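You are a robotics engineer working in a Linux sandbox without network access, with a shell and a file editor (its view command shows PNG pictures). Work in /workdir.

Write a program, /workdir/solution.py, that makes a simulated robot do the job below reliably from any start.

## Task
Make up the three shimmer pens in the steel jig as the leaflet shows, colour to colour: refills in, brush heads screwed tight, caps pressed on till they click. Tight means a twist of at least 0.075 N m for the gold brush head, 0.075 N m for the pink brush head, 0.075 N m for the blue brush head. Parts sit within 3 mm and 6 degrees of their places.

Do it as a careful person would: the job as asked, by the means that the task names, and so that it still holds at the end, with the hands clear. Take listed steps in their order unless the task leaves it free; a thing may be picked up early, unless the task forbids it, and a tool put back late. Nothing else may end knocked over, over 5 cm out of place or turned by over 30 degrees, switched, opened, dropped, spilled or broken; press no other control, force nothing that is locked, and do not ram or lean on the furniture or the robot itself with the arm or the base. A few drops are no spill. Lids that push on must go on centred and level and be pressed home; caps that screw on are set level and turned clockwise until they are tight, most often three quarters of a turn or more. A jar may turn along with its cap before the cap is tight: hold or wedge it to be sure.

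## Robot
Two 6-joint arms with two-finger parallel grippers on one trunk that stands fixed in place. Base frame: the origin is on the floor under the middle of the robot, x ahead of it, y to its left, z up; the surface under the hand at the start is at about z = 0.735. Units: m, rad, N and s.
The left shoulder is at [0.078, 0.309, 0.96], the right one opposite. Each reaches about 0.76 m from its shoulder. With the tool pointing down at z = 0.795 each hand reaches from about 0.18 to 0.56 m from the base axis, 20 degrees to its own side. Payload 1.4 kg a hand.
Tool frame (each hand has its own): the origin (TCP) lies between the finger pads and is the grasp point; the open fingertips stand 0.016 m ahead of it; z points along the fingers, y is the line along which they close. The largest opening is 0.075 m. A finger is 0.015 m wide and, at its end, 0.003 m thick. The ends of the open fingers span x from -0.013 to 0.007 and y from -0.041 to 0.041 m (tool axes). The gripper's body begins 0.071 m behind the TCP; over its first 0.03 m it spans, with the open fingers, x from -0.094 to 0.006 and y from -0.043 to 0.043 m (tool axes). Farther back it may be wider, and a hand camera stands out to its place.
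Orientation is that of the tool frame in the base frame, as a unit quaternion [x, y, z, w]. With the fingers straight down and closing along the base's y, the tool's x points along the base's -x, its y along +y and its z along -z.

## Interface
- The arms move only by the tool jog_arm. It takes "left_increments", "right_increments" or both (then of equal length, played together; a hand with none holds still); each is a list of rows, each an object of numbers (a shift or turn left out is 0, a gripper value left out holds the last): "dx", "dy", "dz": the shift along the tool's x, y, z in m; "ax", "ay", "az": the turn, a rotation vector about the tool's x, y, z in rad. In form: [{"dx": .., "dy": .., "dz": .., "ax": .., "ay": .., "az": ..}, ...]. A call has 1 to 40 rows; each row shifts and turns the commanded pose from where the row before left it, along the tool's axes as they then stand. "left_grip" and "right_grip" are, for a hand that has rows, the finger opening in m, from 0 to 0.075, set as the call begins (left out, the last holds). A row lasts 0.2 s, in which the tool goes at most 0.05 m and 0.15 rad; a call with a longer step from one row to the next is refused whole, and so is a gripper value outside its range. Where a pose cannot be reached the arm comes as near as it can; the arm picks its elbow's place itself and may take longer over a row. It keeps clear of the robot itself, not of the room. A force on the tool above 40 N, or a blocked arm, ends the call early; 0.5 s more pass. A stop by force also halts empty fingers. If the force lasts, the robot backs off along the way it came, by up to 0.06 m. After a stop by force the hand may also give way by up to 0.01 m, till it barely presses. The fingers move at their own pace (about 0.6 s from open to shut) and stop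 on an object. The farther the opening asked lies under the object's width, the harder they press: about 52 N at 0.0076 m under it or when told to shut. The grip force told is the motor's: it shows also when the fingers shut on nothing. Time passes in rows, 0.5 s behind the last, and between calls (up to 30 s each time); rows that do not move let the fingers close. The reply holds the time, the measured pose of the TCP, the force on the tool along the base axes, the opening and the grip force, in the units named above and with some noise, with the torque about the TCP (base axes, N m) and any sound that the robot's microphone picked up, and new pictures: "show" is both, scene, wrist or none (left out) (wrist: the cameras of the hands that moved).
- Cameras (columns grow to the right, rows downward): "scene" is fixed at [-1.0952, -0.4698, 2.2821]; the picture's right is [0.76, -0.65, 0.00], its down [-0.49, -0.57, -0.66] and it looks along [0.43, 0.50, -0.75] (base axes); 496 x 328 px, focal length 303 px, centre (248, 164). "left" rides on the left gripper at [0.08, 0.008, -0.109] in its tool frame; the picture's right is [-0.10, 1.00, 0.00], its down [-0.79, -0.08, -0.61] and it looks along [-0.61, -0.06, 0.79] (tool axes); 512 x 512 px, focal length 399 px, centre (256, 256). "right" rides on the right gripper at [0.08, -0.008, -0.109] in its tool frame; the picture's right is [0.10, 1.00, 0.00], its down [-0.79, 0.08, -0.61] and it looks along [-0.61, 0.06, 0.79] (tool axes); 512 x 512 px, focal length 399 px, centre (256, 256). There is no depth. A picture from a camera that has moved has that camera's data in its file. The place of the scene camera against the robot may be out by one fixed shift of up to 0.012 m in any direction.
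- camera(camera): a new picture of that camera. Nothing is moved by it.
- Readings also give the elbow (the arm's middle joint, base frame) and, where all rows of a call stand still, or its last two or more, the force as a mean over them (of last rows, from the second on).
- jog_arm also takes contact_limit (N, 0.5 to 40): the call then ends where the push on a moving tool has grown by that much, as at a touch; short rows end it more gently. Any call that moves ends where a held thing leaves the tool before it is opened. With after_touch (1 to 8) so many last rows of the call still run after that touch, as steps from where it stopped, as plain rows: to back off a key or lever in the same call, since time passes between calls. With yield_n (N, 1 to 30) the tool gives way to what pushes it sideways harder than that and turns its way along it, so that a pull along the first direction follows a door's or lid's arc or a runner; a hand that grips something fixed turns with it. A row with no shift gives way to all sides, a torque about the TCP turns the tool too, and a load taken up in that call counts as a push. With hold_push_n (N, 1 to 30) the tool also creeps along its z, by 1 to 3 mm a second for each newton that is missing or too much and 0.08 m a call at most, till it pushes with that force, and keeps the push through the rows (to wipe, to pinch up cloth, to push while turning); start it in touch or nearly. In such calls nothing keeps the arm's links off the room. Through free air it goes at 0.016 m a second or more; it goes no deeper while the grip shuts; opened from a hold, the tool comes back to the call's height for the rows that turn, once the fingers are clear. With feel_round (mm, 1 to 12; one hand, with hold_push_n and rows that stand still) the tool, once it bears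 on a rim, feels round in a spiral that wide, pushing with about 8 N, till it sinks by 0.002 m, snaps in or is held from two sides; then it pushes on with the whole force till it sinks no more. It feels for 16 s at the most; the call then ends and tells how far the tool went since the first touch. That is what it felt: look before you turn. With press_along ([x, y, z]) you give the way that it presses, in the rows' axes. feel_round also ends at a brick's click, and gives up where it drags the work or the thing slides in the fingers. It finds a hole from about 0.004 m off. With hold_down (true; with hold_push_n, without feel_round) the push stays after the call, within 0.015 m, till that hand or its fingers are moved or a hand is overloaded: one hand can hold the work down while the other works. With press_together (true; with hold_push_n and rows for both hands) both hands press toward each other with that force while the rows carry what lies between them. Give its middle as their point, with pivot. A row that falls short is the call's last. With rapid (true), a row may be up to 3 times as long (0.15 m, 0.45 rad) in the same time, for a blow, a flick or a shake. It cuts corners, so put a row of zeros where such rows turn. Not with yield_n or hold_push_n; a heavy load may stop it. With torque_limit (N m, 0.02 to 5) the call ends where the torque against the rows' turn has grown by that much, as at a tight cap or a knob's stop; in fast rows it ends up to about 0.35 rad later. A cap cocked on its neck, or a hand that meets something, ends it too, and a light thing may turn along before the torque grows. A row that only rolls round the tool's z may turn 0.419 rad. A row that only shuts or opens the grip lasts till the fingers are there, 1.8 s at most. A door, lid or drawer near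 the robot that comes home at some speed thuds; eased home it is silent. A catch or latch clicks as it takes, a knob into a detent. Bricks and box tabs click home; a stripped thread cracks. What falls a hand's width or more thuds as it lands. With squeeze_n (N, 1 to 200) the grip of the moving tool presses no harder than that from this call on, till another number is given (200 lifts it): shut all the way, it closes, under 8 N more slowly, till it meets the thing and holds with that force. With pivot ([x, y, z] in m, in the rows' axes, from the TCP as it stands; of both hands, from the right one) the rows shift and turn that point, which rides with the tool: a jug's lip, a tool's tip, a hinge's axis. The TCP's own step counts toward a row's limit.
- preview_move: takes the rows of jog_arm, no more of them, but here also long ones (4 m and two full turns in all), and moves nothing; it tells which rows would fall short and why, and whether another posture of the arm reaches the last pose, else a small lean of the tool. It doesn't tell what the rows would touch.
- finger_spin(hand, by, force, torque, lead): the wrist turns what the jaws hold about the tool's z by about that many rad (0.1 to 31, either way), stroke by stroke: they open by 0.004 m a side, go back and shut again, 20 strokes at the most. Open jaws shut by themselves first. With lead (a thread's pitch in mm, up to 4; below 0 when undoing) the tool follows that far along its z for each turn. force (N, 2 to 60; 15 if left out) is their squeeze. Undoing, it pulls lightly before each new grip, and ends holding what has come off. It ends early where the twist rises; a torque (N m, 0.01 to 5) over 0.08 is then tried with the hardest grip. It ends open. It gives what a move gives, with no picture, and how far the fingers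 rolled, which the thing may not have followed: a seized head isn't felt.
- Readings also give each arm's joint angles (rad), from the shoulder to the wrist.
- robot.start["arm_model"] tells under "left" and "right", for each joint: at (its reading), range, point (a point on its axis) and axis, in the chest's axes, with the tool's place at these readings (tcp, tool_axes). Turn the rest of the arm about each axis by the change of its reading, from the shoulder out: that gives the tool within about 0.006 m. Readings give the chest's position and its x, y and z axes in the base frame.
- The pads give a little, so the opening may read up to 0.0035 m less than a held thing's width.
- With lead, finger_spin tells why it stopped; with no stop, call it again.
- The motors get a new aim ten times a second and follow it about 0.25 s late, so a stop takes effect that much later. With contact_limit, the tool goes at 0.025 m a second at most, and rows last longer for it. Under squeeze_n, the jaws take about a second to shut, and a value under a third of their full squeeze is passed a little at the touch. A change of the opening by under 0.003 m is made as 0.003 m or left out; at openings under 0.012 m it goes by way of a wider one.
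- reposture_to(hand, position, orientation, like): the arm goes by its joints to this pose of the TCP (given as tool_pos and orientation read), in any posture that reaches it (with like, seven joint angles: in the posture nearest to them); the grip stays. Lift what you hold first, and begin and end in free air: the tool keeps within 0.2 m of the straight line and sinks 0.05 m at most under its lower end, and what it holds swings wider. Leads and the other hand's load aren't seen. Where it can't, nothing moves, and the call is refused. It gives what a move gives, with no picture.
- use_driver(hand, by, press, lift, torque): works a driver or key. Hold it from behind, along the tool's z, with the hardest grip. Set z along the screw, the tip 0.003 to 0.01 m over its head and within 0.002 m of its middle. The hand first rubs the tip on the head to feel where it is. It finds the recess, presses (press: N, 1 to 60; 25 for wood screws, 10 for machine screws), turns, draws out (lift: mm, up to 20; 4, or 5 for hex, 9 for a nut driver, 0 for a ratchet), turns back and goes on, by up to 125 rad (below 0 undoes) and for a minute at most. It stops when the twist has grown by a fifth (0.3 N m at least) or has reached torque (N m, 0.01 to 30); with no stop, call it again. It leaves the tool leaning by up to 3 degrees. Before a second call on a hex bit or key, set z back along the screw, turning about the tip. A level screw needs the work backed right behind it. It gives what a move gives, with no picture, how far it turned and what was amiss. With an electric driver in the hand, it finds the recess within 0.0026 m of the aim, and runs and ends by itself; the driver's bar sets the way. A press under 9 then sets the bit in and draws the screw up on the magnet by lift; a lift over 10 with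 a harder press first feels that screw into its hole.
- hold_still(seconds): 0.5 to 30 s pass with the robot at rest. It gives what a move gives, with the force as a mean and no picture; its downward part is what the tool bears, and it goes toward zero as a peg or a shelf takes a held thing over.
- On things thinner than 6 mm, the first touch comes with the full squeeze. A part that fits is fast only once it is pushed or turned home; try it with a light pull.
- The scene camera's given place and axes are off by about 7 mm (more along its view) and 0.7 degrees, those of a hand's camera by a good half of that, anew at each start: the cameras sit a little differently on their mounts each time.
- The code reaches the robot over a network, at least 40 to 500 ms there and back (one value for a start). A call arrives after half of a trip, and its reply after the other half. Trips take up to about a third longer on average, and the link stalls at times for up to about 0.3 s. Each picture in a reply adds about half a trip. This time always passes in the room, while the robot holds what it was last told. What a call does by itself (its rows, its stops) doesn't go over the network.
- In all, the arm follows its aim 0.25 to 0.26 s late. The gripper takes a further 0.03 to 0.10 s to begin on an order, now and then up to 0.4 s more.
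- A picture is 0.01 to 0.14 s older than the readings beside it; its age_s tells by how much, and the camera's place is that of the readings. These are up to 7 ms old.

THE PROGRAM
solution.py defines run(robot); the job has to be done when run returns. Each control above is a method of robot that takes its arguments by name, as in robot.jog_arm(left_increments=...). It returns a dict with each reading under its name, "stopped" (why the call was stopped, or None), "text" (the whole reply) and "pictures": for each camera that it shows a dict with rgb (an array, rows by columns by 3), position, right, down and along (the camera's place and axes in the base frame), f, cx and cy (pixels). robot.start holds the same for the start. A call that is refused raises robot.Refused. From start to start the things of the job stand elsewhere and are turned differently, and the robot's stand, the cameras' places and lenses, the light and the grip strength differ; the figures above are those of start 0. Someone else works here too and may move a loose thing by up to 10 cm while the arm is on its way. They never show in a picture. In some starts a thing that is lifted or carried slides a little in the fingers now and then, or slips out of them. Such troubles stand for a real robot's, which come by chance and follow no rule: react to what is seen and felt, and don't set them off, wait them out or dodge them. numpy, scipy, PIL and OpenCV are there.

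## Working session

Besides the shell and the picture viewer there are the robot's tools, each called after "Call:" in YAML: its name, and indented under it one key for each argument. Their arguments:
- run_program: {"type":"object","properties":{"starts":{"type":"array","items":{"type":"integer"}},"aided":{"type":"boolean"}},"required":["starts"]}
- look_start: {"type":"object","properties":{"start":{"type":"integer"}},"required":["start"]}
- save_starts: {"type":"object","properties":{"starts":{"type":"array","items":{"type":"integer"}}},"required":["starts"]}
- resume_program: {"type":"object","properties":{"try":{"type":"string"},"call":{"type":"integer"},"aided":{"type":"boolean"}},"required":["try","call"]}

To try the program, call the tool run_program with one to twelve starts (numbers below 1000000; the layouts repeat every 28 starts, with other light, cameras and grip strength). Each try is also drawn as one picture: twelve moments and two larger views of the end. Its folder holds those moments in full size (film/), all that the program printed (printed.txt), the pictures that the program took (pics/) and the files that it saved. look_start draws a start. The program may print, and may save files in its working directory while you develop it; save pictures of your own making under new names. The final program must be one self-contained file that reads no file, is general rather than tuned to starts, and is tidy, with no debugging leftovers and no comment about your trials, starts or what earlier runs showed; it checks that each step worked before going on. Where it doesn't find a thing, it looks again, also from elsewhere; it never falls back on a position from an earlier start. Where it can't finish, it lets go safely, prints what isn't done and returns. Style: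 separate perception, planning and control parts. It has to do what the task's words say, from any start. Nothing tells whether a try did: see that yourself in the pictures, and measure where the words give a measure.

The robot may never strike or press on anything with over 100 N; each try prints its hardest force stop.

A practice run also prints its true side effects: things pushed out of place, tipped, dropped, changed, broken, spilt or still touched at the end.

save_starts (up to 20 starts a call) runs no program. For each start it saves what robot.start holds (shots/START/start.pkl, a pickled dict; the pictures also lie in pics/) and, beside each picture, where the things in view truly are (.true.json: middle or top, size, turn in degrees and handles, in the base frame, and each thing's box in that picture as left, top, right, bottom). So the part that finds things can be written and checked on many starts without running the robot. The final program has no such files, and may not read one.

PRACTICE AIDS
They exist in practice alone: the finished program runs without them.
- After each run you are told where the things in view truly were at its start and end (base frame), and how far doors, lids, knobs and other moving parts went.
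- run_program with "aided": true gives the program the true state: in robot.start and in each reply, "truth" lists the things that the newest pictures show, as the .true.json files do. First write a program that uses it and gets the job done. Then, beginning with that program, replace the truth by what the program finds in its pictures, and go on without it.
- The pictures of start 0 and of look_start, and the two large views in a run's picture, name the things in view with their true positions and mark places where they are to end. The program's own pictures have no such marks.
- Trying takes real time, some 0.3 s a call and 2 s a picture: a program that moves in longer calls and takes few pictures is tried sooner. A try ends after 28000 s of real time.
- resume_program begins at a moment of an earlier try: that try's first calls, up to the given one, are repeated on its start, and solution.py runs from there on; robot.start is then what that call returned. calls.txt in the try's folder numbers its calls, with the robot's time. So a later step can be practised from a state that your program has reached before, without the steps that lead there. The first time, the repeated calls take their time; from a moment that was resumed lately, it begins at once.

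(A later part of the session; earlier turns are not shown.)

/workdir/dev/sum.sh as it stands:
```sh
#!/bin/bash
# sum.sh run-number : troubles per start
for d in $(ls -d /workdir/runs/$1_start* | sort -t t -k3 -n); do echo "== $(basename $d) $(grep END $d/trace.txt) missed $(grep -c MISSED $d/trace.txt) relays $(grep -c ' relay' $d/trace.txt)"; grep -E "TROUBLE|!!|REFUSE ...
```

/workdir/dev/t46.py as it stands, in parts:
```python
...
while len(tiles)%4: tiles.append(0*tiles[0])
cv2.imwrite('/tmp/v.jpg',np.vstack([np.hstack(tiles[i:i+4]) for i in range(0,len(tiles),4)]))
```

Call:
run_program:
  starts: [28,29,30,42,48,49,50,51,52,53,54,55]

```text
start 28: the program ran to its end; ended at 2436 s after 1350 calls; force stops 0; side effects: none; picture: runs/033_start28/film.png
truly, at the start (base frame, m): gold pen barrel middle [0.47, 0.15, 0.783], turned -90.0 degrees; blue pen barrel middle [0.47, 0.205, 0.783], turned -90.0 degrees; gold brush head middle [0.445, -0.37, 0.751], turned -128.0 degrees; pink brush head middle [0.477, -0.198, 0.752], turned 161.0 degrees; pink pen cap middle [0.529, -0.22, 0.752], turned 50.0 degrees; blue brush head middle [0.447, -0.296, 0.752], turned 158.0 degrees; blue pen cap middle [0.574, -0.421, 0.749], turned -140.0 degrees; blue t-shirt middle [0.391, -0.806, 0.765], its own corners (two of the hem, then the upper outer ends) [[0.359, -0.818, 0.744], [0.385, -0.825, 0.736], [0.449, -0.893, 0.736], [0.364, -0.707, 0.737]], the middle of its top edge [0.435, -0.79, 0.737], 21% lying open
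truly, at the end (base frame, m): pink pen barrel middle [0.505, -0.07, 0.791], turned -153.0 degrees; blue pen barrel middle [0.505, -0.13, 0.791], turned -154.0 degrees; gold brush head middle [0.505, -0.01, 0.856], turned 160.0 degrees; gold pen cap middle [0.505, -0.01, 0.87], turned 47.0 degrees; pink brush head middle [0.505, -0.07, 0.856], turned 165.0 degrees; pink pen cap middle [0.505, -0.07, 0.87], turned 69.0 degrees; blue brush head middle [0.505, -0.13, 0.856], turned 158.0 degrees; blue pen cap middle [0.505, -0.13, 0.87], turned -145.0 degrees; steel pen jig middle [0.505, -0.07, 0.756], turned -90.0 degrees; green project board middle [0.555, -0.07, 0.749], turned -90.0 degrees
All three pens are made up: refills in, heads tight, caps clicked.

start 29: the program ran to its end; ended at 1984 s after 1307 calls; force stops 0; side effects: none; picture: runs/033_start29/film.png
truly, at the start (base frame, m): gold pen barrel middle [0.47, 0.2, 0.783], turned -90.0 degrees; gold shimmer refill middle [0.57, 0.145, 0.783], turned -90.0 degrees; pink pen barrel middle [0.47, 0.145, 0.783], turned -90.0 degrees; blue pen barrel middle [0.47, 0.255, 0.783], turned -90.0 degrees; pink pen cap middle [0.598, -0.437, 0.746], turned -99.0 degrees; blue brush head middle [0.41, -0.263, 0.752], turned -161.0 degrees; blue t-shirt middle [0.391, -0.756, 0.765], its own corners (two of the hem, then the upper outer ends) [[0.359, -0.768, 0.744], [0.385, -0.774, 0.736], [0.45, -0.843, 0.736], [0.364, -0.657, 0.737]], the middle of its top edge [0.435, -0.74, 0.737], 21% lying open
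truly, at the end (base frame, m): pink pen barrel middle [0.505, -0.02, 0.791], turned -152.0 degrees; blue pen barrel middle [0.505, -0.08, 0.791], turned -152.0 degrees; gold brush head middle [0.505, 0.04, 0.856], turned -77.0 degrees; gold pen cap middle [0.505, 0.04, 0.87], turned -164.0 degrees; pink brush head middle [0.505, -0.02, 0.856], turned -151.0 degrees; pink pen cap middle [0.505, -0.02, 0.87], turned -109.0 degrees; blue brush head middle [0.505, -0.08, 0.856], turned -138.0 degrees; blue pen cap middle [0.505, -0.08, 0.87], turned -173.0 degrees; steel pen jig middle [0.505, -0.02, 0.756], turned -90.0 degrees; green project board middle [0.555, -0.02, 0.749], turned -90.0 degrees
All three pens are made up: refills in, heads tight, caps clicked.

start 30: the program ran to its end; ended at 2372 s after 1539 calls; force stops 0; side effects: none; picture: runs/033_start30/film.png
truly, at the start (base frame, m): gold pen barrel middle [0.47, 0.25, 0.783], turned -90.0 degrees; gold shimmer refill middle [0.57, 0.195, 0.783], turned -90.0 degrees; pink pen barrel middle [0.47, 0.195, 0.783], turned -90.0 degrees; pink shimmer refill middle [0.57, 0.305, 0.783], turned -90.0 degrees; blue pen barrel middle [0.47, 0.305, 0.783], turned -90.0 degrees; blue shimmer refill middle [0.57, 0.25, 0.783], turned -90.0 degrees; gold brush head middle [0.506, -0.302, 0.751], turned 129.0 degrees; pink brush head middle [0.34, -0.075, 0.743], turned -26.0 degrees; pink pen cap middle [0.634, -0.133, 0.752], turned -140.0 degrees; blue brush head middle [0.383, -0.222, 0.746], turned 69.0 degrees; blue pen cap middle [0.568, -0.321, 0.749], turned -26.0 degrees; steel pen jig middle [0.505, 0.03, 0.756], turned -90.0 degrees; green project board middle [0.555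, 0.03, 0.749], turned -90.0 degrees
truly, at the end (base frame, m): blue pen barrel middle [0.505, -0.03, 0.791], turned -152.0 degrees; gold pen cap middle [0.505, 0.09, 0.87], turned -134.0 degrees; pink brush head middle [0.505, 0.03, 0.856], turned -29.0 degrees; pink pen cap middle [0.505, 0.03, 0.87], turned -113.0 degrees; blue brush head middle [0.505, -0.03, 0.856], turned -167.0 degrees; blue pen cap middle [0.505, -0.03, 0.87], turned -164.0 degrees; steel pen jig middle [0.505, 0.03, 0.756], turned -90.0 degrees; green project board middle [0.555, 0.03, 0.749], turned -90.0 degrees
All three pens are made up: refills in, heads tight, caps clicked.

start 42: the program ran to its end; ended at 2282 s after 1550 calls; force stops 0; side effects: none; picture: runs/033_start42/film.png
truly, at the start (base frame, m): gold pen barrel middle [0.47, 0.3, 0.783], turned -90.0 degrees; pink pen barrel middle [0.47, 0.245, 0.783], turned -90.0 degrees; pink shimmer refill middle [0.57, 0.355, 0.783], turned -90.0 degrees; blue pen barrel middle [0.47, 0.355, 0.783], turned -90.0 degrees; blue brush head middle [0.438, -0.223, 0.752], turned 171.0 degrees; blue pen cap middle [0.578, -0.305, 0.746], turned 65.0 degrees; blue t-shirt middle [0.391, -0.656, 0.765], its own corners (two of the hem, then the upper outer ends) [[0.359, -0.668, 0.744], [0.385, -0.674, 0.736], [0.449, -0.743, 0.736], [0.364, -0.557, 0.737]], the middle of its top edge [0.435, -0.64, 0.737], 21% lying open
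truly, at the end (base frame, m): pink pen barrel middle [0.504, 0.08, 0.791], turned -91.0 degrees; blue pen barrel middle [0.504, 0.02, 0.791], turned -93.0 degrees; pink brush head middle [0.504, 0.08, 0.856], turned -106.0 degrees; pink pen cap middle [0.504, 0.08, 0.87], turned 169.0 degrees; blue brush head middle [0.504, 0.02, 0.856], turned -139.0 degrees; blue pen cap middle [0.504, 0.02, 0.87], turned 79.0 degrees; steel pen jig middle [0.505, 0.08, 0.756], turned -90.0 degrees; green project board middle [0.555, 0.08, 0.749], turned -90.0 degrees; blue t-shirt middle [0.391, -0.656, 0.765], its own corners (two of the hem, then the upper outer ends) [[0.359, -0.668, 0.744], [0.385, -0.674, 0.736], [0.449, -0.743, 0.736], [0.364, -0.557, 0.737]], the middle of its top edge [0.435, -0.64, 0.737], 21% lying open
All three pens are made up: refills in, heads tight, caps clicked.

start 48: the program ran to its end; ended at 2109 s after 1452 calls; force stops 0; side effects: none; picture: runs/033_start48/film.png
truly, at the start (base frame, m): gold pen barrel middle [0.47, 0.25, 0.783], turned -90.0 degrees; gold shimmer refill middle [0.57, 0.195, 0.783], turned -90.0 degrees; pink pen barrel middle [0.47, 0.195, 0.783], turned -90.0 degrees; pink shimmer refill middle [0.57, 0.305, 0.783], turned -90.0 degrees; blue pen barrel middle [0.47, 0.305, 0.783], turned -90.0 degrees; blue shimmer refill middle [0.57, 0.25, 0.783], turned -90.0 degrees; gold brush head middle [0.501, -0.29, 0.751], turned -115.0 degrees; gold pen cap middle [0.564, -0.304, 0.751], turned 44.0 degrees; blue brush head middle [0.451, -0.334, 0.743], turned -27.0 degrees; steel pen jig middle [0.505, 0.03, 0.756], turned -90.0 degrees; blue t-shirt middle [0.391, -0.706, 0.765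], its own corners (two of the hem, then the upper outer ends) [[0.359, -0.718, 0.744], [0.385, -0.725, 0.736], [0.449, -0.793, 0.736], [0.364, -0.607, 0.737]], the middle of its top edge [0.435, -0.69, 0.737], 21% lying open; green project board middle [0.555, 0.03, 0.749], turned -90.0 degrees
truly, at the end (base frame, m): blue pen barrel middle [0.505, -0.03, 0.791], turned -154.0 degrees; gold pen cap middle [0.505, 0.09, 0.87], turned -161.0 degrees; pink brush head middle [0.505, 0.03, 0.856], turned -79.0 degrees; pink pen cap middle [0.505, 0.03, 0.87], turned -106.0 degrees; blue brush head middle [0.505, -0.03, 0.856], turned -105.0 degrees; blue pen cap middle [0.505, -0.03, 0.87], turned 136.0 degrees; steel pen jig middle [0.505, 0.03, 0.756], turned -90.0 degrees; green project board middle [0.555, 0.03, 0.749], turned -90.0 degrees; blue t-shirt middle [0.391, -0.706, 0.765], its own corners (two of the hem, then the upper outer ends) [[0.359, -0.718, 0.744], [0.385, -0.725, 0.736], [0.449, -0.793, 0.736], [0.364, -0.607, 0.737]], the middle of its top edge [0.435, -0.69, 0.737], 21% lying open
All three pens are made up: refills in, heads tight, caps clicked.

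start 49: the program ran to its end; ended at 1976 s after 1337 calls; force stops 0; side effects: none; picture: runs/033_start49/film.png
truly, at the start (base frame, m): gold pen barrel middle [0.47, 0.25, 0.783], turned -90.0 degrees; pink pen barrel middle [0.47, 0.195, 0.783], turned -90.0 degrees; blue pen barrel middle [0.47, 0.305, 0.783], turned -90.0 degrees; gold brush head middle [0.535, -0.387, 0.743], turned -73.0 degrees; gold pen cap middle [0.624, -0.192, 0.752], turned 174.0 degrees; pink brush head middle [0.363, -0.153, 0.746], turned -34.0 degrees; pink pen cap middle [0.54, -0.144, 0.752], turned 139.0 degrees; blue brush head middle [0.409, -0.283, 0.752], turned -7.0 degrees; steel pen jig middle [0.505, 0.03, 0.756], turned -90.0 degrees; green project board middle [0.555, 0.03, 0.749], turned -90.0 degrees
truly, at the end (base frame, m): pink pen barrel middle [0.505, 0.03, 0.791], turned -93.0 degrees; blue pen barrel middle [0.505, -0.03, 0.791], turned -150.0 degrees; gold brush head middle [0.505, 0.09, 0.856], turned -148.0 degrees; gold pen cap middle [0.505, 0.09, 0.87], turned -133.0 degrees; pink brush head middle [0.505, 0.03, 0.856], turned -156.0 degrees; pink pen cap middle [0.505, 0.03, 0.87], turned -138.0 degrees; blue brush head middle [0.505, -0.03, 0.856], turned -164.0 degrees; blue pen cap middle [0.505, -0.03, 0.87], turned -142.0 degrees; steel pen jig middle [0.505, 0.03, 0.756], turned -90.0 degrees; green project board middle [0.555, 0.03, 0.749], turned -90.0 degrees; blue t-shirt middle [0.391, -0.706, 0.765], its own corners (two of the hem, then the upper outer ends) [[0.359, -0.718, 0.744], [0.385, -0.725, 0.736], [0.449, -0.793, 0.736], [0.364, -0.607, 0.737]], the middle of its top edge [0.435, -0.69, 0.737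], 21% lying open
All three pens are made up: refills in, heads tight, caps clicked.

start 50: the program ran to its end; ended at 3456 s after 2657 calls; force stops 0; side effects: none; picture: runs/033_start50/film.png
truly, at the start (base frame, m): gold pen barrel middle [0.47, 0.15, 0.783], turned -90.0 degrees; gold shimmer refill middle [0.57, 0.095, 0.783], turned -90.0 degrees; pink pen barrel middle [0.47, 0.095, 0.783], turned -90.0 degrees; blue pen barrel middle [0.47, 0.205, 0.783], turned -90.0 degrees; gold pen cap middle [0.643, -0.236, 0.752], turned -129.0 degrees; pink brush head middle [0.399, -0.224, 0.752], turned -62.0 degrees; pink pen cap middle [0.617, -0.313, 0.752], turned 79.0 degrees; blue brush head middle [0.38, -0.356, 0.743], turned -86.0 degrees; blue pen cap middle [0.56, -0.257, 0.752], turned -149.0 degrees; steel pen jig middle [0.505, -0.07, 0.756], turned -90.0 degrees; green project board middle [0.555, -0.07, 0.749], turned -90.0 degrees
truly, at the end (base frame, m): pink shimmer refill middle [0.505, -0.069, 0.803], turned -127.0 degrees; blue pen barrel middle [0.505, -0.13, 0.791], turned -150.0 degrees; gold pen cap middle [0.505, -0.01, 0.87], turned -132.0 degrees; pink pen cap middle [0.619, -0.313, 0.752], turned -2.0 degrees; blue brush head middle [0.505, -0.13, 0.856], turned -159.0 degrees; blue pen cap middle [0.505, -0.13, 0.87], turned -174.0 degrees; steel pen jig middle [0.505, -0.07, 0.756], turned -90.0 degrees; green project board middle [0.555, -0.07, 0.749], turned -90.0 degrees
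Not done: the pink brush head (the pink brush head is not to be seen).
Not done: the pink cap (not reached).

start 51: the program ran to its end; ended at 1978 s after 1297 calls; force stops 0; side effects: none; picture: runs/033_start51/film.png
truly, at the start (base frame, m): gold pen barrel middle [0.47, 0.25, 0.783], turned -90.0 degrees; pink pen barrel middle [0.47, 0.195, 0.783], turned -90.0 degrees; blue pen barrel middle [0.47, 0.305, 0.783], turned -90.0 degrees; gold brush head middle [0.453, -0.164, 0.752], turned -83.0 degrees; pink pen cap middle [0.52, -0.106, 0.752], turned -95.0 degrees; blue brush head middle [0.529, -0.17, 0.752], turned -108.0 degrees; blue t-shirt middle [0.391, -0.706, 0.765], its own corners (two of the hem, then the upper outer ends) [[0.359, -0.718, 0.744], [0.385, -0.724, 0.736], [0.45, -0.793, 0.736], [0.364, -0.607, 0.737]], the middle of its top edge [0.435, -0.69, 0.737], 21% lying open
truly, at the end (base frame, m): blue pen barrel middle [0.505, -0.03, 0.791], turned -151.0 degrees; gold pen cap middle [0.505, 0.09, 0.87], turned -161.0 degrees; pink brush head middle [0.505, 0.03, 0.856], turned -168.0 degrees; pink pen cap middle [0.505, 0.03, 0.87], turned -166.0 degrees; blue brush head middle [0.505, -0.03, 0.856], turned -137.0 degrees; blue pen cap middle [0.505, -0.03, 0.87], turned -134.0 degrees; steel pen jig middle [0.505, 0.03, 0.756], turned -90.0 degrees; green project board middle [0.555, 0.03, 0.749], turned -90.0 degrees; blue t-shirt middle [0.391, -0.706, 0.765], its own corners (two of the hem, then the upper outer ends) [[0.359, -0.718, 0.744], [0.385, -0.724, 0.736], [0.45, -0.793, 0.736], [0.364, -0.607, 0.737]], the middle of its top edge [0.435, -0.69, 0.737], 21% lying open
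All three pens are made up: refills in, heads tight, caps clicked.

start 52: the program ran to its end; ended at 2400 s after 1414 calls; force stops 0; side effects: none; picture: runs/033_start52/film.png
truly, at the start (base frame, m): gold pen barrel middle [0.47, 0.15, 0.783], turned -90.0 degrees; pink pen barrel middle [0.47, 0.095, 0.783], turned -90.0 degrees; blue pen barrel middle [0.47, 0.205, 0.783], turned -90.0 degrees; gold brush head middle [0.41, -0.28, 0.752], turned -155.0 degrees; gold pen cap middle [0.668, -0.289, 0.752], turned 119.0 degrees; pink brush head middle [0.501, -0.202, 0.752], turned -151.0 degrees; pink pen cap middle [0.611, -0.317, 0.752], turned 19.0 degrees; blue brush head middle [0.459, -0.464, 0.743], turned 92.0 degrees; blue pen cap middle [0.568, -0.201, 0.752], turned 22.0 degrees; steel pen jig middle [0.505, -0.07, 0.756], turned -90.0 degrees; green project board middle [0.555, -0.07, 0.749], turned -90.0 degrees
truly, at the end (base frame, m): pink pen barrel middle [0.505, -0.07, 0.791], turned -153.0 degrees; blue pen barrel middle [0.505, -0.131, 0.791], turned -150.0 degrees; gold brush head middle [0.506, -0.011, 0.856], turned -138.0 degrees; gold pen cap middle [0.506, -0.011, 0.87], turned -163.0 degrees; pink brush head middle [0.505, -0.07, 0.856], turned -109.0 degrees; pink pen cap middle [0.505, -0.07, 0.87], turned -128.0 degrees; blue brush head middle [0.505, -0.131, 0.856], turned -171.0 degrees; blue pen cap middle [0.505, -0.131, 0.87], turned -143.0 degrees; steel pen jig middle [0.505, -0.07, 0.756], turned -90.0 degrees; green project board middle [0.555, -0.07, 0.749], turned -90.0 degrees
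All three pens are made up: refills in, heads tight, caps clicked.

start 53: the program ran to its end; ended at 2574 s after 1557 calls; force stops 0; side effects: none; picture: runs/033_start53/film.png
truly, at the start (base frame, m): gold pen barrel middle [0.47, 0.3, 0.783], turned -90.0 degrees; gold shimmer refill middle [0.57, 0.245, 0.783], turned -90.0 degrees; pink pen barrel middle [0.47, 0.245, 0.783], turned -90.0 degrees; blue pen barrel middle [0.47, 0.355, 0.783], turned -90.0 degrees; blue shimmer refill middle [0.57, 0.3, 0.783], turned -90.0 degrees; gold brush head middle [0.421, -0.22, 0.752], turned -164.0 degrees; gold pen cap middle [0.558, -0.054, 0.752], turned 60.0 degrees; pink brush head middle [0.44, -0.049, 0.752], turned -33.0 degrees; pink pen cap middle [0.636, -0.083, 0.752], turned 6.0 degrees; blue pen cap middle [0.528, -0.101, 0.752], turned -23.0 degrees; blue t-shirt middle [0.391, -0.656, 0.765], its own corners (two of the hem, then the upper outer ends) [[0.359, -0.668, 0.744], [0.385, -0.675, 0.736], [0.449, -0.743, 0.736], [0.364, -0.557, 0.737]], the middle of its top edge [0.435, -0.64, 0.737], 21% lying open; steel pen jig middle [0.505, 0.08, 0.756], turned -90.0 degrees; green project board middle [0.555, 0.08, 0.749], turned -90.0 degrees
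truly, at the end (base frame, m): blue pen barrel middle [0.504, 0.02, 0.791], turned -152.0 degrees; pink brush head middle [0.505, 0.08, 0.856], turned -142.0 degrees; pink pen cap middle [0.505, 0.08, 0.87], turned -133.0 degrees; blue brush head middle [0.504, 0.02, 0.856], turned -129.0 degrees; blue pen cap middle [0.504, 0.02, 0.87], turned -154.0 degrees; steel pen jig middle [0.505, 0.08, 0.756], turned -90.0 degrees; green project board middle [0.555, 0.08, 0.749], turned -90.0 degrees; blue t-shirt middle [0.391, -0.656, 0.765], its own corners (two of the hem, then the upper outer ends) [[0.359, -0.668, 0.744], [0.385, -0.675, 0.736], [0.449, -0.743, 0.736], [0.364, -0.557, 0.737]], the middle of its top edge [0.435, -0.64, 0.737], 21% lying open
All three pens are made up: refills in, heads tight, caps clicked.

start 54: the program ran to its end; ended at 2615 s after 1450 calls; force stops 0; side effects: none; picture: runs/033_start54/film.png
truly, at the start (base frame, m): gold pen barrel middle [0.47, 0.25, 0.783], turned -90.0 degrees; pink pen barrel middle [0.47, 0.195, 0.783], turned -90.0 degrees; blue pen barrel middle [0.47, 0.305, 0.783], turned -90.0 degrees; gold brush head middle [0.426, -0.234, 0.751], turned -119.0 degrees; pink pen cap middle [0.65, -0.305, 0.752], turned 50.0 degrees; blue brush head middle [0.54, -0.345, 0.743], turned 76.0 degrees; blue pen cap middle [0.638, -0.086, 0.752], turned 35.0 degrees; blue t-shirt middle [0.391, -0.706, 0.765], its own corners (two of the hem, then the upper outer ends) [[0.359, -0.718, 0.744], [0.385, -0.725, 0.736], [0.449, -0.793, 0.736], [0.364, -0.607, 0.737]], the middle of its top edge [0.435, -0.69, 0.737], 21% lying open
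truly, at the end (base frame, m): blue pen barrel middle [0.505, -0.03, 0.791], turned -154.0 degrees; gold pen cap middle [0.505, 0.09, 0.87], turned 127.0 degrees; pink brush head middle [0.505, 0.03, 0.856], turned -134.0 degrees; pink pen cap middle [0.505, 0.03, 0.87], turned -120.0 degrees; blue brush head middle [0.505, -0.03, 0.856], turned -166.0 degrees; blue pen cap middle [0.505, -0.03, 0.87], turned -103.0 degrees; steel pen jig middle [0.505, 0.03, 0.756], turned -90.0 degrees; green project board middle [0.555, 0.03, 0.749], turned -90.0 degrees; blue t-shirt middle [0.391, -0.706, 0.765], its own corners (two of the hem, then the upper outer ends) [[0.359, -0.718, 0.744], [0.385, -0.725, 0.736], [0.449, -0.793, 0.736], [0.364, -0.607, 0.737]], the middle of its top edge [0.435, -0.69, 0.737], 21% lying open
All three pens are made up: refills in, heads tight, caps clicked.

start 55: the program ran to its end; ended at 2461 s after 1705 calls; force stops 0; side effects: none; picture: runs/033_start55/film.png
truly, at the start (base frame, m): gold pen barrel middle [0.47, 0.2, 0.783], turned -90.0 degrees; pink pen barrel middle [0.47, 0.145, 0.783], turned -90.0 degrees; gold pen cap middle [0.643, -0.289, 0.752], turned 75.0 degrees; blue brush head middle [0.438, -0.234, 0.752], turned 73.0 degrees; blue t-shirt middle [0.391, -0.756, 0.765], its own corners (two of the hem, then the upper outer ends) [[0.359, -0.768, 0.744], [0.385, -0.774, 0.736], [0.45, -0.843, 0.736], [0.364, -0.657, 0.737]], the middle of its top edge [0.435, -0.74, 0.737], 21% lying open
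truly, at the end (base frame, m): blue pen barrel middle [0.504, -0.08, 0.791], turned -151.0 degrees; gold pen cap middle [0.505, 0.04, 0.87], turned -164.0 degrees; pink brush head middle [0.505, -0.02, 0.856], turned 154.0 degrees; pink pen cap middle [0.505, -0.02, 0.87], turned -166.0 degrees; blue brush head middle [0.504, -0.08, 0.856], turned -171.0 degrees; blue pen cap middle [0.504, -0.08, 0.87], turned -114.0 degrees; steel pen jig middle [0.505, -0.02, 0.756], turned -90.0 degrees; green project board middle [0.555, -0.02, 0.749], turned -90.0 degrees
All three pens are made up: refills in, heads tight, caps clicked.
```

```bash
cd /workdir; cp -r dev/src dev/bak/src_033; dev/sum.sh 033 | cut -c1-140; grep -B16 -m1 "TROUBLE brush head pink" runs/033_start50/trace.txt | cut -c1-200
```

```text
== 033_start28 1350 2436 END wall 1367 cpu 142 missed 0 relays 5
   1062  !! jog_arm None stopped in row 9 (right hand): the held thing left the tool; the commanded pose is now the measured one
   1063  cap gold the right arm was stopped in row 9 (right hand): the held thing left the tool; the commanded pose is now the measured one
== 033_start29 1307 1984 END wall 1220 cpu 132 missed 1 relays 4
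== 033_start30 1539 2372 END wall 1380 cpu 159 missed 0 relays 8
   1155  cap gold the gold cap is no longer where it was x2
== 033_start42 1550 2282 END wall 1406 cpu 148 missed 4 relays 6
   1123  cap gold the gold cap is no longer where it was
== 033_start48 1452 2108 END wall 1301 cpu 143 missed 2 relays 5
== 033_start49 1337 1976 END wall 1218 cpu 136 missed 0 relays 3
   839  brush head blue the blue brush head cannot be seated as it is held
== 033_start50 2657 3456 END wall 1832 cpu 308 missed 0 relays 3
   789  brush head pink the pink brush head is not to be seen x10
== 033_start51 1297 1978 END wall 1229 cpu 126 missed 0 relays 2
== 033_start52 1414 2400 END wall 1379 cpu 139 missed 1 relays 5
   1102  !! jog_arm None stopped in row 3 (right hand): the held thing left the tool; the commanded pose is now the measured one
   1103  cap gold the right arm was stopped in row 3 (right hand): the held thing left the tool; the commanded pose is now the measured one
== 033_start53 1557 2574 END wall 1503 cpu 153 missed 3 relays 4
   316  refill blue the blue refill does not sit in its place
   1143  !! jog_arm None stopped in row 14 (left hand): the held thing left the tool; the commanded pose is now the measured one
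   1144  brush head blue the left arm was stopped in row 14 (left hand): the held thing left the tool; the commanded pose is now the measure
== 033_start54 1450 2615 END wall 1448 cpu 144 missed 2 relays 6
   333  refill pink the pink refill does not sit in its place
   1119  cap gold the gold cap is no longer where it was
== 033_start55 1705 2461 END wall 1490 cpu 150 missed 11 relays 4
   865  brush head pink the pink brush head does not find its way in
 523  700   stroke idle 0.09 twist -0.00 turned 240
 537  729   stroke idle 0.09 twist 0.04 turned 360
 548  756   stroke idle 0.09 twist -0.01 turned 480
 564  788   stroke idle 0.09 twist 0.01 turned 600
 579  818   stroke idle 0.09 twist 0.04 turned 720
 596  852   stroke idle 0.09 twist 0.19 turned 840
 609  880   stroke idle 0.09 twist 0.17 turned 960
 612  883  on pen True ['0.98', '0.96/52 d0.20[-0.06 -0.04 -0.05]'] 0.72 height 75.9
 612  883 CHECKPOINT head_gold wall 614 cpu 67
 620  895 options pink [[], []]
 628  906 options pink [[], []]
 636  916 options pink [[(0.47, [623.0, -301.0]), (0.46, [621.0, -321.0])], [(0.82, [625.0, -313.0]), (0.43, [623.0, -307.0])]]
 672  954 options pink [[(0.51, [623.0, -301.0]), (0.48, [624.0, -322.0])], [(0.81, [623.0, -314.0]), (0.48, [626.0, -314.0])]]
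 711  999 options pink [[], []]
 750 1046 options pink [[(0.52, [620.0, -321.0]), (0.45, [627.0, -300.0])], [(0.72, [624.0, -313.0]), (0.52, [623.0, -314.0])]]
 789 1092 options pink [[], []]
 789 1092 TROUBLE brush head pink the pink brush head is not to be seen
```

```bash
cd /workdir && grep -E "options pink|direct|relay" runs/033_start50/trace.txt | sed -n 1,14p | cut -c1-170; ls runs/033_start50 | grep snap | awk -F'[p_]' '$2>400 && $2<640' | tr '\n' ' '; ls runs/033_start50/film
```

```text
  92  100 options pink [[(0.85, [475.0, 95.0])], [(0.82, [575.0, 205.0])]]
  92  100 options pink [[(0.89, [405.0, -224.0])], [(0.78, [621.0, -313.0]), (0.55, [402.0, -218.0]), (0.5, [618.0, -304.0]), (0.42, [399.0, -212.0])]]
  92  100 direct blue barrel left [475.57 205.05 785.45] [-0.03 -0.01  1.  ] cost 0.79 lean 43 open 0.036 
 137  171 direct pink barrel left [475.21  94.84 783.14] [ 0. -0.  1.] cost 0.52 lean 30 open 0.036 
 186  231 direct gold barrel left [475.18 149.88 784.13] [-0.  0.  1.] cost 0.44 lean 25 open 0.036 
 229  286 direct blue refill left [575.89 149.57 783.1 ] [-0.02  0.01  1.  ] cost 0.79 lean 44 open 0.026 
 274  347 direct pink refill left [575.44 204.7  783.22] [-0.01  0.    1.  ] cost 0.61 lean 35 open 0.026 
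 333  419 direct gold refill left [575.47  94.61 783.3 ] [-0.01  0.01  1.  ] cost 0.52 lean 29 open 0.026 
 398  496 relay gold brush head right [ 468.85 -301.29  751.54] [-0.89  0.46  0.02] cost 0.03 lean -81 open 0.040 [ 456.  -308.   752.4]
 430  544 direct gold brush head right [ 456.32 -306.84  752.2 ] [ 0.2   0.98 -0.02] cost 0.00 lean 59 open 0.040 
 620  895 options pink [[], []]
 628  906 options pink [[], []]
 636  916 options pink [[(0.47, [623.0, -301.0]), (0.46, [621.0, -321.0])], [(0.82, [625.0, -313.0]), (0.43, [623.0, -307.0])]]
 672  954 options pink [[(0.51, [623.0, -301.0]), (0.48, [624.0, -322.0])], [(0.81, [623.0, -314.0]), (0.48, [626.0, -314.0])]]
snap0402_033.jpg snap0430_034.jpg snap0430_035.jpg snap0434_036.jpg snap0450_037.jpg snap0450_038.jpg snap0488_039.jpg snap0488_040.jpg snap0495_041.jpg snap0612_042.jpg snap0620_043.jpg snap0620_044.jpg snap0628_045.jpg snap0628_046.jpg snap0636_047.jpg snap0636_048.jpg 00_0s.png
01_77s.png
02_181s.png
03_357s.png
04_680s.png
05_930s.png
06_1145s.png
07_1570s.png
08_2145s.png
09_2635s.png
10_3075s.png
11_3456s.png
```

View /workdir/runs/033_start50/film.png

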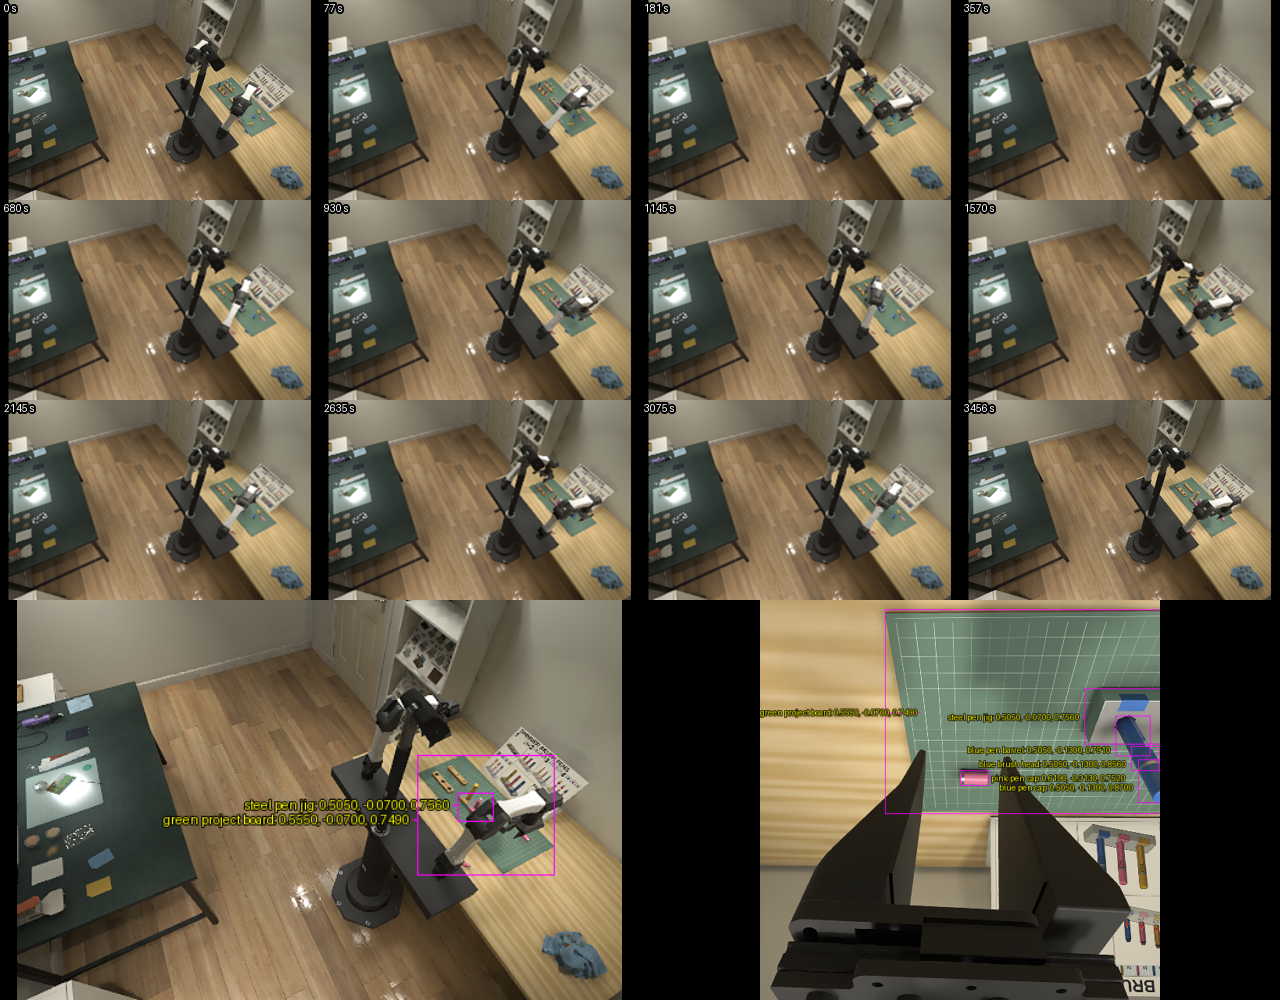

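```bash
cd /workdir && python3 - <<'E'
import cv2,glob,numpy as np
T=[]
for f in sorted(glob.glob('runs/033_start50/film/*.png'))[:8]:
    im=cv2.imread(f); h,w=im.shape[:2]; s=w/496
    c=im[int(110*s):int(290*s),int(290*s):int(470*s)]; c=cv2.resize(c,(390,390),interpolation=cv2.INTER_CUBIC); cv2.putText(c,f.split('/')[-1],(4,20),0,0.6,(0,255,255),2); T.append(c)
print(im.shape)
T+=[cv2.resize(cv2.imread('runs/033_start50/'+f),(390,390)) for f in ('snap0402_033.jpg','snap0430_034.jpg','snap0628_045.jpg','snap0628_046.jpg')]
cv2.imwrite('/tmp/v.jpg',np.vstack([np.hstack(T[i:i+4]) for i in range(0,12,4)]))
E
```

```text
(400, 640, 3)
```

View /tmp/v.jpg

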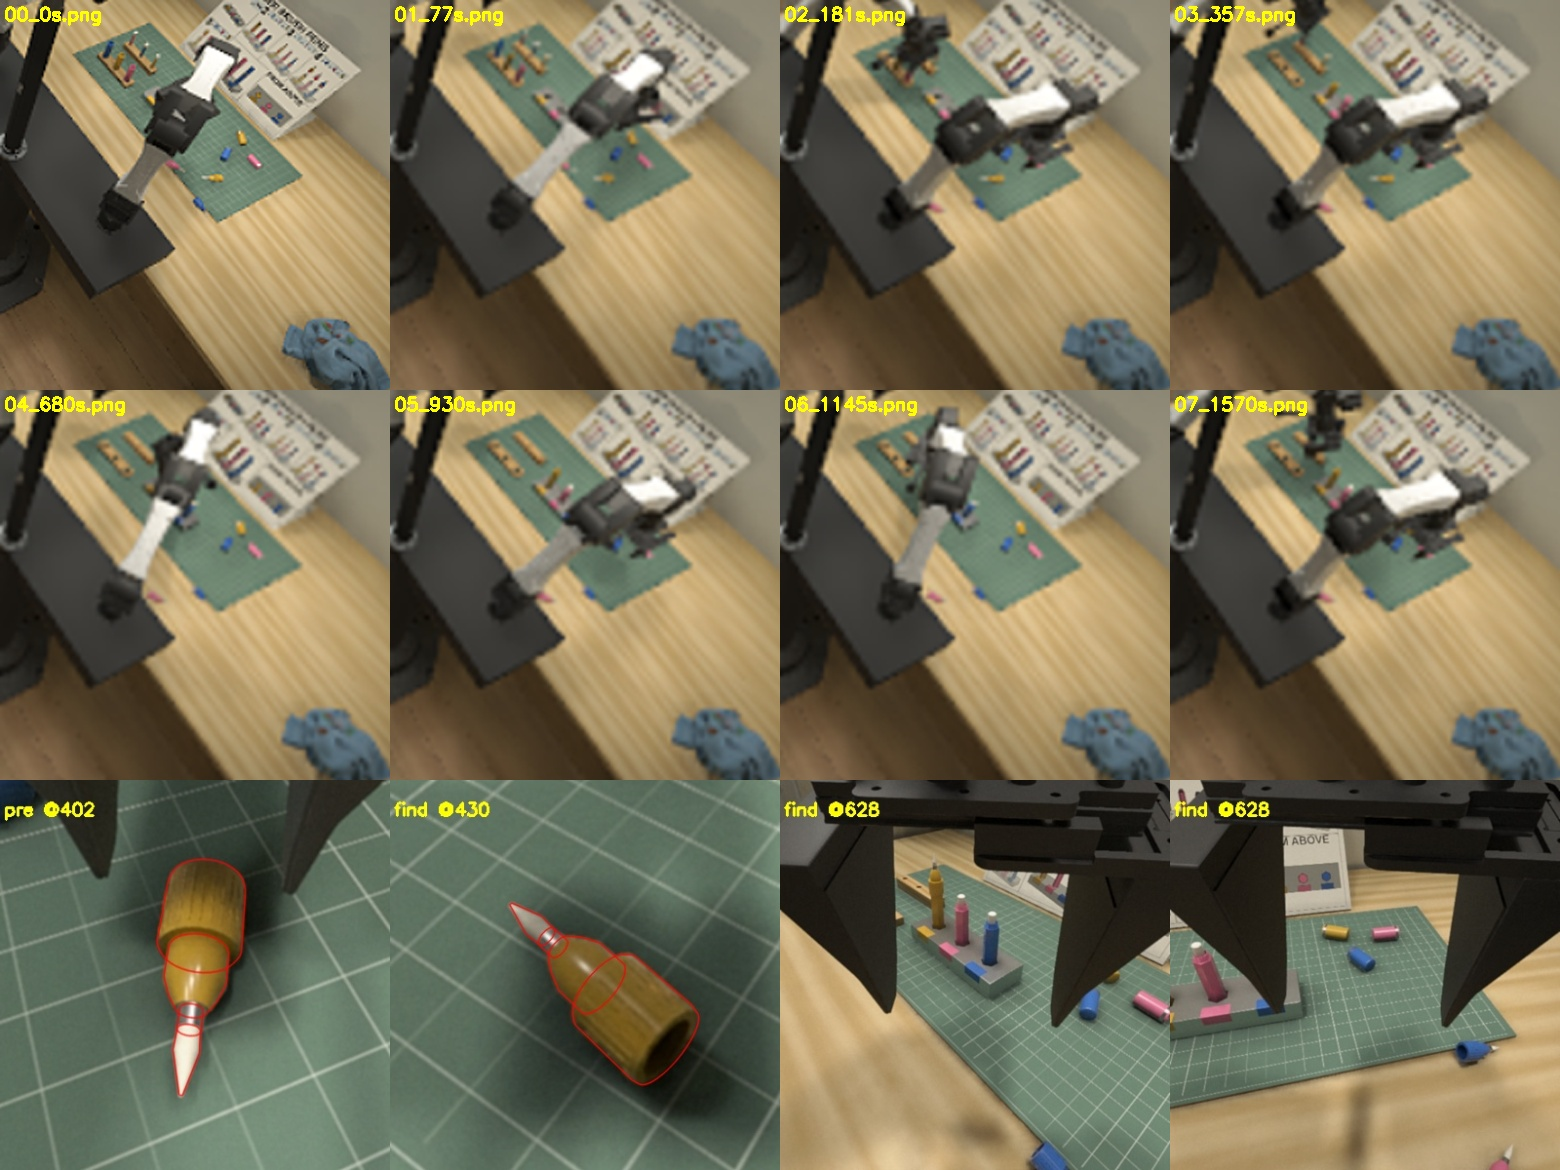

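```bash
cd /workdir && show(){ echo "=== $1 $2"; awk -v a=$2 -v b=$3 '$1>=a && $1<=b' runs/033_start$1/trace.txt | grep -v -E "options|sight pen|gap" | cut -c1-${4:-150} | tr -s ' '; }; show 28 1040 1085; show 52 1085 1125; show 53 1110 1175; show 53 305 350; show 54 322 365;  show 49 815 860; sed -n 1055,1063p runs/033_start28/calls.txt | cut -c1-80
```

```text
=== 28 1040
1040 1930 on pen True ['1.00', '0.96/52 d0.17[-0.01 -0.02 0. ]'] 0.83 height 76.7
1040 1930 CHECKPOINT head_blue wall 1112 cpu 103
1048 1946 relay gold cap right [ 618.77 -190.11 751.99] [-0.11 -0.99 0.02] cost 0.81 lean 28 open 0.061 [ 416. -288. 752.52]
1052 1954 pre True support 0.88 presence 0.89 [-0.51 0.22 -0. 0.18 -0.05 -3.87]
1058 1963 settled [-0.77 -0.24 -0.55 15.23 11.65 12.61]
1059 1966 width 0.0425
1062 1973 !! jog_arm None stopped in row 9 (right hand): the held thing left the tool; the commanded pose is now the measured one
1063 1974 TROUBLE cap gold the right arm was stopped in row 9 (right hand): the held thing left the tool; the commanded pose is now the measured one
1072 1987 direct gold cap right [ 486.77 -247.93 752.02] [ 0.09 -1. 0. ] cost 0.00 lean 58 open 0.039 
1076 1994 pre True support 0.94 presence 0.48 [ 0.01 0.13 -0. 0.04 0.02 6.52]
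1081 2002 settled [ 0.21 -0.18 -1.24 11.84 -6.67 -1.52]
1082 2005 width 0.0204
=== 52 1085
1087 1896 pre True support 0.98 presence 0.46 [ 0.16 0.09 -0.01 0.11 0.02 22.22]
1101 1921 settled [ -7.92 -8.88 -11.08 -19.15 35.43 -14.65]
1102 1924 !! jog_arm None stopped in row 3 (right hand): the held thing left the tool; the commanded pose is now the measured one
1103 1925 TROUBLE cap gold the right arm was stopped in row 3 (right hand): the held thing left the tool; the commanded pose is now the measured one
1114 1940 direct gold cap right [ 397.46 -313.73 751.4 ] [ 0.05 1. -0.03] cost 0.00 lean 59 open 0.039 
1118 1949 pre True support 0.91 presence 0.45 [ 0.23 0.22 -0. 0.1 0.02 20.3 ]
1123 1957 settled [ -0.27 0.11 0.19 -15.16 -7.85 3.78]
1124 1959 width 0.0205
=== 53 1110
1115 1844 stroke idle 0.07 twist 0.02 turned 600
1130 1877 stroke idle 0.07 twist 0.07 turned 720
1143 1906 !! jog_arm None stopped in row 14 (left hand): the held thing left the tool; the commanded pose is now the measured one
1144 1907 TROUBLE brush head blue the left arm was stopped in row 14 (left hand): the held thing left the tool; the commanded pose is now the measured
1155 1922 rest ['0.89', '0.87/45 d0.35[-0.03 -0.11 -0.03]', '0.88/44 d0.27[-0. 0.03 -0.03]'] 0.83 207 [ 0.09 -0.03 -4.54] [-0. 0. 1.]
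1155 1922 work left lean 22 sweep 120
1159 1931 on pen True ['0.95', '0.96/55 d0.18[-0. -0.01 -0.01]'] 0.74 height 76.8
=== 53 305
 309 445 dipped [-0.35 0.26 -3.89]
 309 445 lowered, over release by 38.0
 311 453 lowered, over release by -6.2
 316 458 perched 0.77 44 plain 0.73 37
 316 458 rest ['0.81', '0.82/92 d0.17[ 0.01 -0.01 0.02]', '0.76/78 d0.76[ 0.85 -0.08 2.38]'] 0.77 44 [3.67 3.29 0.13] [-0.05 -0.04 1. ]
 316 458 TROUBLE refill blue the blue refill does not sit in its place
 328 478 rest ['0.78', '0.81/88 d0.26[ 0.18 -0.03 0.28]', '0.78/85 d0.19[-0.04 -0.36 0.49]'] 0.98 49 [ 0.06 0.08 -0.19] [-0.01 -0. 1. ]
 328 478 CHECKPOINT fill_blue wall 363 cpu 41
 328 478 direct pink refill left [575.4 344.9 783.23] [-0. 0. 1.] cost 0.35 lean 20 open 0.026 
 332 486 pre True support 0.86 presence 0.96 [ 0.33 -0.05 -0.05 -5.26 -0.26 -0.01]
 337 494 settled [ 0.4 -0.76 -0.02 13.8 1.96 -0.84]
 338 496 width 0.0089
=== 54 322
 326 520 dipped [-0.47 0.18 -7.01]
 326 520 lowered, over release by 41.2
 328 528 lowered, over release by -7.3
 333 534 perched 0.68 52 plain 0.63 43
 333 534 rest ['0.79', '0.81/94 d0.18[-0.2 0.12 -0.28]', '0.85/86 d0.77[ 0.98 -0.95 -1.58]'] 0.68 52 [-4.07 0.36 0.51] [0.01 0.02 1. ]
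 333 534 TROUBLE refill pink the pink refill does not sit in its place
 345 554 rest ['0.82', '0.81/88 d0.22[ 0.09 -0.06 0.15]', '0.82/89 d0.18[ 0. -0.1 0.14]'] 0.93 43 [ 0.21 -0.15 -1.49] [ 0.01 -0. 1. ]
 345 554 CHECKPOINT fill_pink wall 378 cpu 47
 345 554 direct gold refill left [575.34 194.74 783.09] [-0. 0. 1.] cost 0.35 lean 20 open 0.026 
 349 561 pre True support 0.92 presence 0.93 [ 0.21 -0.37 -0.05 -3.87 1.11 -0.02]
 355 570 settled [-0.13 0.49 -0.2 30.09 -0.5 -1.25]
 356 573 width 0.009
=== 49 815
 815 1192 settled [ 0.72 -0.27 -0.13 13.77 -1.23 -5.97]
 816 1195 width 0.0205
 839 1235 TROUBLE brush head blue the blue brush head cannot be seated as it is held
 847 1246 direct blue brush head right [ 416.85 -270.92 749.24] [ 0.35 -0.89 -0.3 ] cost 0.00 lean 71 open 0.040 
 851 1251 pre True support 0.83 presence 0.99 [ 0.39 0.54 -0.01 -0.15 -0.03 -23.49]
 857 1259 settled [ 0.58 0.51 -0.07 -12.92 -7.32 11.79]
 858 1262 width 0.0205
1055 1959.5 s jog_arm
1056 1960.7 s jog_arm
1057 1962.0 s jog_arm
1058 1963.3 s jog_arm
1059 1966.0 s jog_arm
1060 1968.4 s jog_arm
1061 1969.5 s jog_arm
1062 1973.4 s jog_arm
1063 1974.5 s reposture_to
```

```bash
cd /workdir && show(){ echo "=== $1 $2"; awk -v a=$2 -v b=$3 '$1>=a && $1<=b' runs/033_start$1/trace.txt | grep -v -E "options|$5" | cut -c1-${4:-150} | tr -s ' '; }; show 52 1050 1101 150 zzz; show 55 660 960 170 "sight pen|gap"; grep -B1 MISSED runs/033_start*/trace.txt | grep dipped | tr -s ' ' | sed 's/runs.033_start//; s/.trace.txt-//' | tr '\n' ';'; ls runs/033_start52 | grep snap108;
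```

```text
=== 52 1050
1050 1838 relay gold cap right [ 650.5 -288.71 751.54] [ 0.24 0.97 -0. ] cost 0.95 lean -144 open 0.061 [ 396. -308. 752.16]
1054 1844 pre True support 0.87 presence 0.93 [ -0.73 -0.09 -0.01 -0. 0. -19.02]
1062 1856 settled [ 1.27 -0.68 1.25 29.24 4.75 9.71]
1063 1859 width 0.0427
1083 1887 direct gold cap right [ 402.41 -308.45 751.56] [ 0.05 1. -0.03] cost 0.00 lean 60 open 0.039 
1087 1896 pre True support 0.98 presence 0.46 [ 0.16 0.09 -0.01 0.11 0.02 22.22]
1101 1921 settled [ -7.92 -8.88 -11.08 -19.15 35.43 -14.65]
=== 55 660
 660 989 settled [ 0.36 0.41 0.45 -3.24 0.56 2.66]
 661 991 width 0.0207
 682 1022 dipped [-1.46 0.05 -7.29]
 708 1044 dipped [-0.28 0.01 -1.38]
 708 1044 MISSED
 729 1063 dipped [-0.42 -0.18 -1.54]
 729 1063 MISSED
 768 1098 dipped [ 0.19 0.17 -2.32]
 768 1098 MISSED
 788 1117 dipped [-0.72 -0.87 -1.3 ]
 788 1117 MISSED
 827 1152 dipped [-0.48 0.3 -1.44]
 827 1152 MISSED
 863 1185 dipped [-0.11 -0.6 -1.62]
 863 1185 MISSED
 865 1188 TROUBLE brush head pink the pink brush head does not find its way in
 893 1224 dipped [-0.66 -1.17 -3.99]
 907 1237 dipped [ 1.27 0.08 -0.98]
 907 1237 MISSED
 925 1253 dipped [ 0.58 0.53 -1.13]
 925 1253 MISSED
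 959 1285 dipped [ 0.95 0.2 -0.88]
 959 1285 MISSED
29 669 943 dipped [-0.66 -0.36 -1.32];42 152 188 dipped [ 0.32 -0.54 -2.33];42 244 287 dipped [-0.07 -0.22 -1.78];42 538 681 dipped [-0.02 0.37 -1.28];421220 1863 dipped [-0.51 -0.02 -2.46];48 473 594 dipped [-0.11 -0.02 -1.49];48 528 631 dipped [-0.21 -0.41 -1.25];52 729 1176 dipped [-0.33 -0.29 -1.83];53 713 1163 dipped [-0.25 -0.51 -1.33];53 763 1207 dipped [ 0.68 -0.03 -1.31];53 813 1251 dipped [ 1.51 0.46 -1.41];54 705 1235 dipped [-0.76 -0.76 -1.14];54 956 1724 dipped [-0.59 0.29 -2.26];55 708 1044 dipped [-0.28 0.01 -1.38];55 729 1063 dipped [-0.42 -0.18 -1.54];55 768 1098 dipped [ 0.19 0.17 -2.32];55 788 1117 dipped [-0.72 -0.87 -1.3 ];55 827 1152 dipped [-0.48 0.3 -1.44];55 863 1185 dipped [-0.11 -0.6 -1.62];55 907 1237 dipped [ 1.27 0.08 -0.98];55 925 1253 dipped [ 0.58 0.53 -1.13];55 959 1285 dipped [ 0.95 0.2 -0.88];55 988 1309 dipped [-0.75 0.04 -1.37];551023 1336 dipped [-0.27 0.72 -1.21];snap1083_069.jpg
snap1083_070.jpg
snap1087_071.jpg
```

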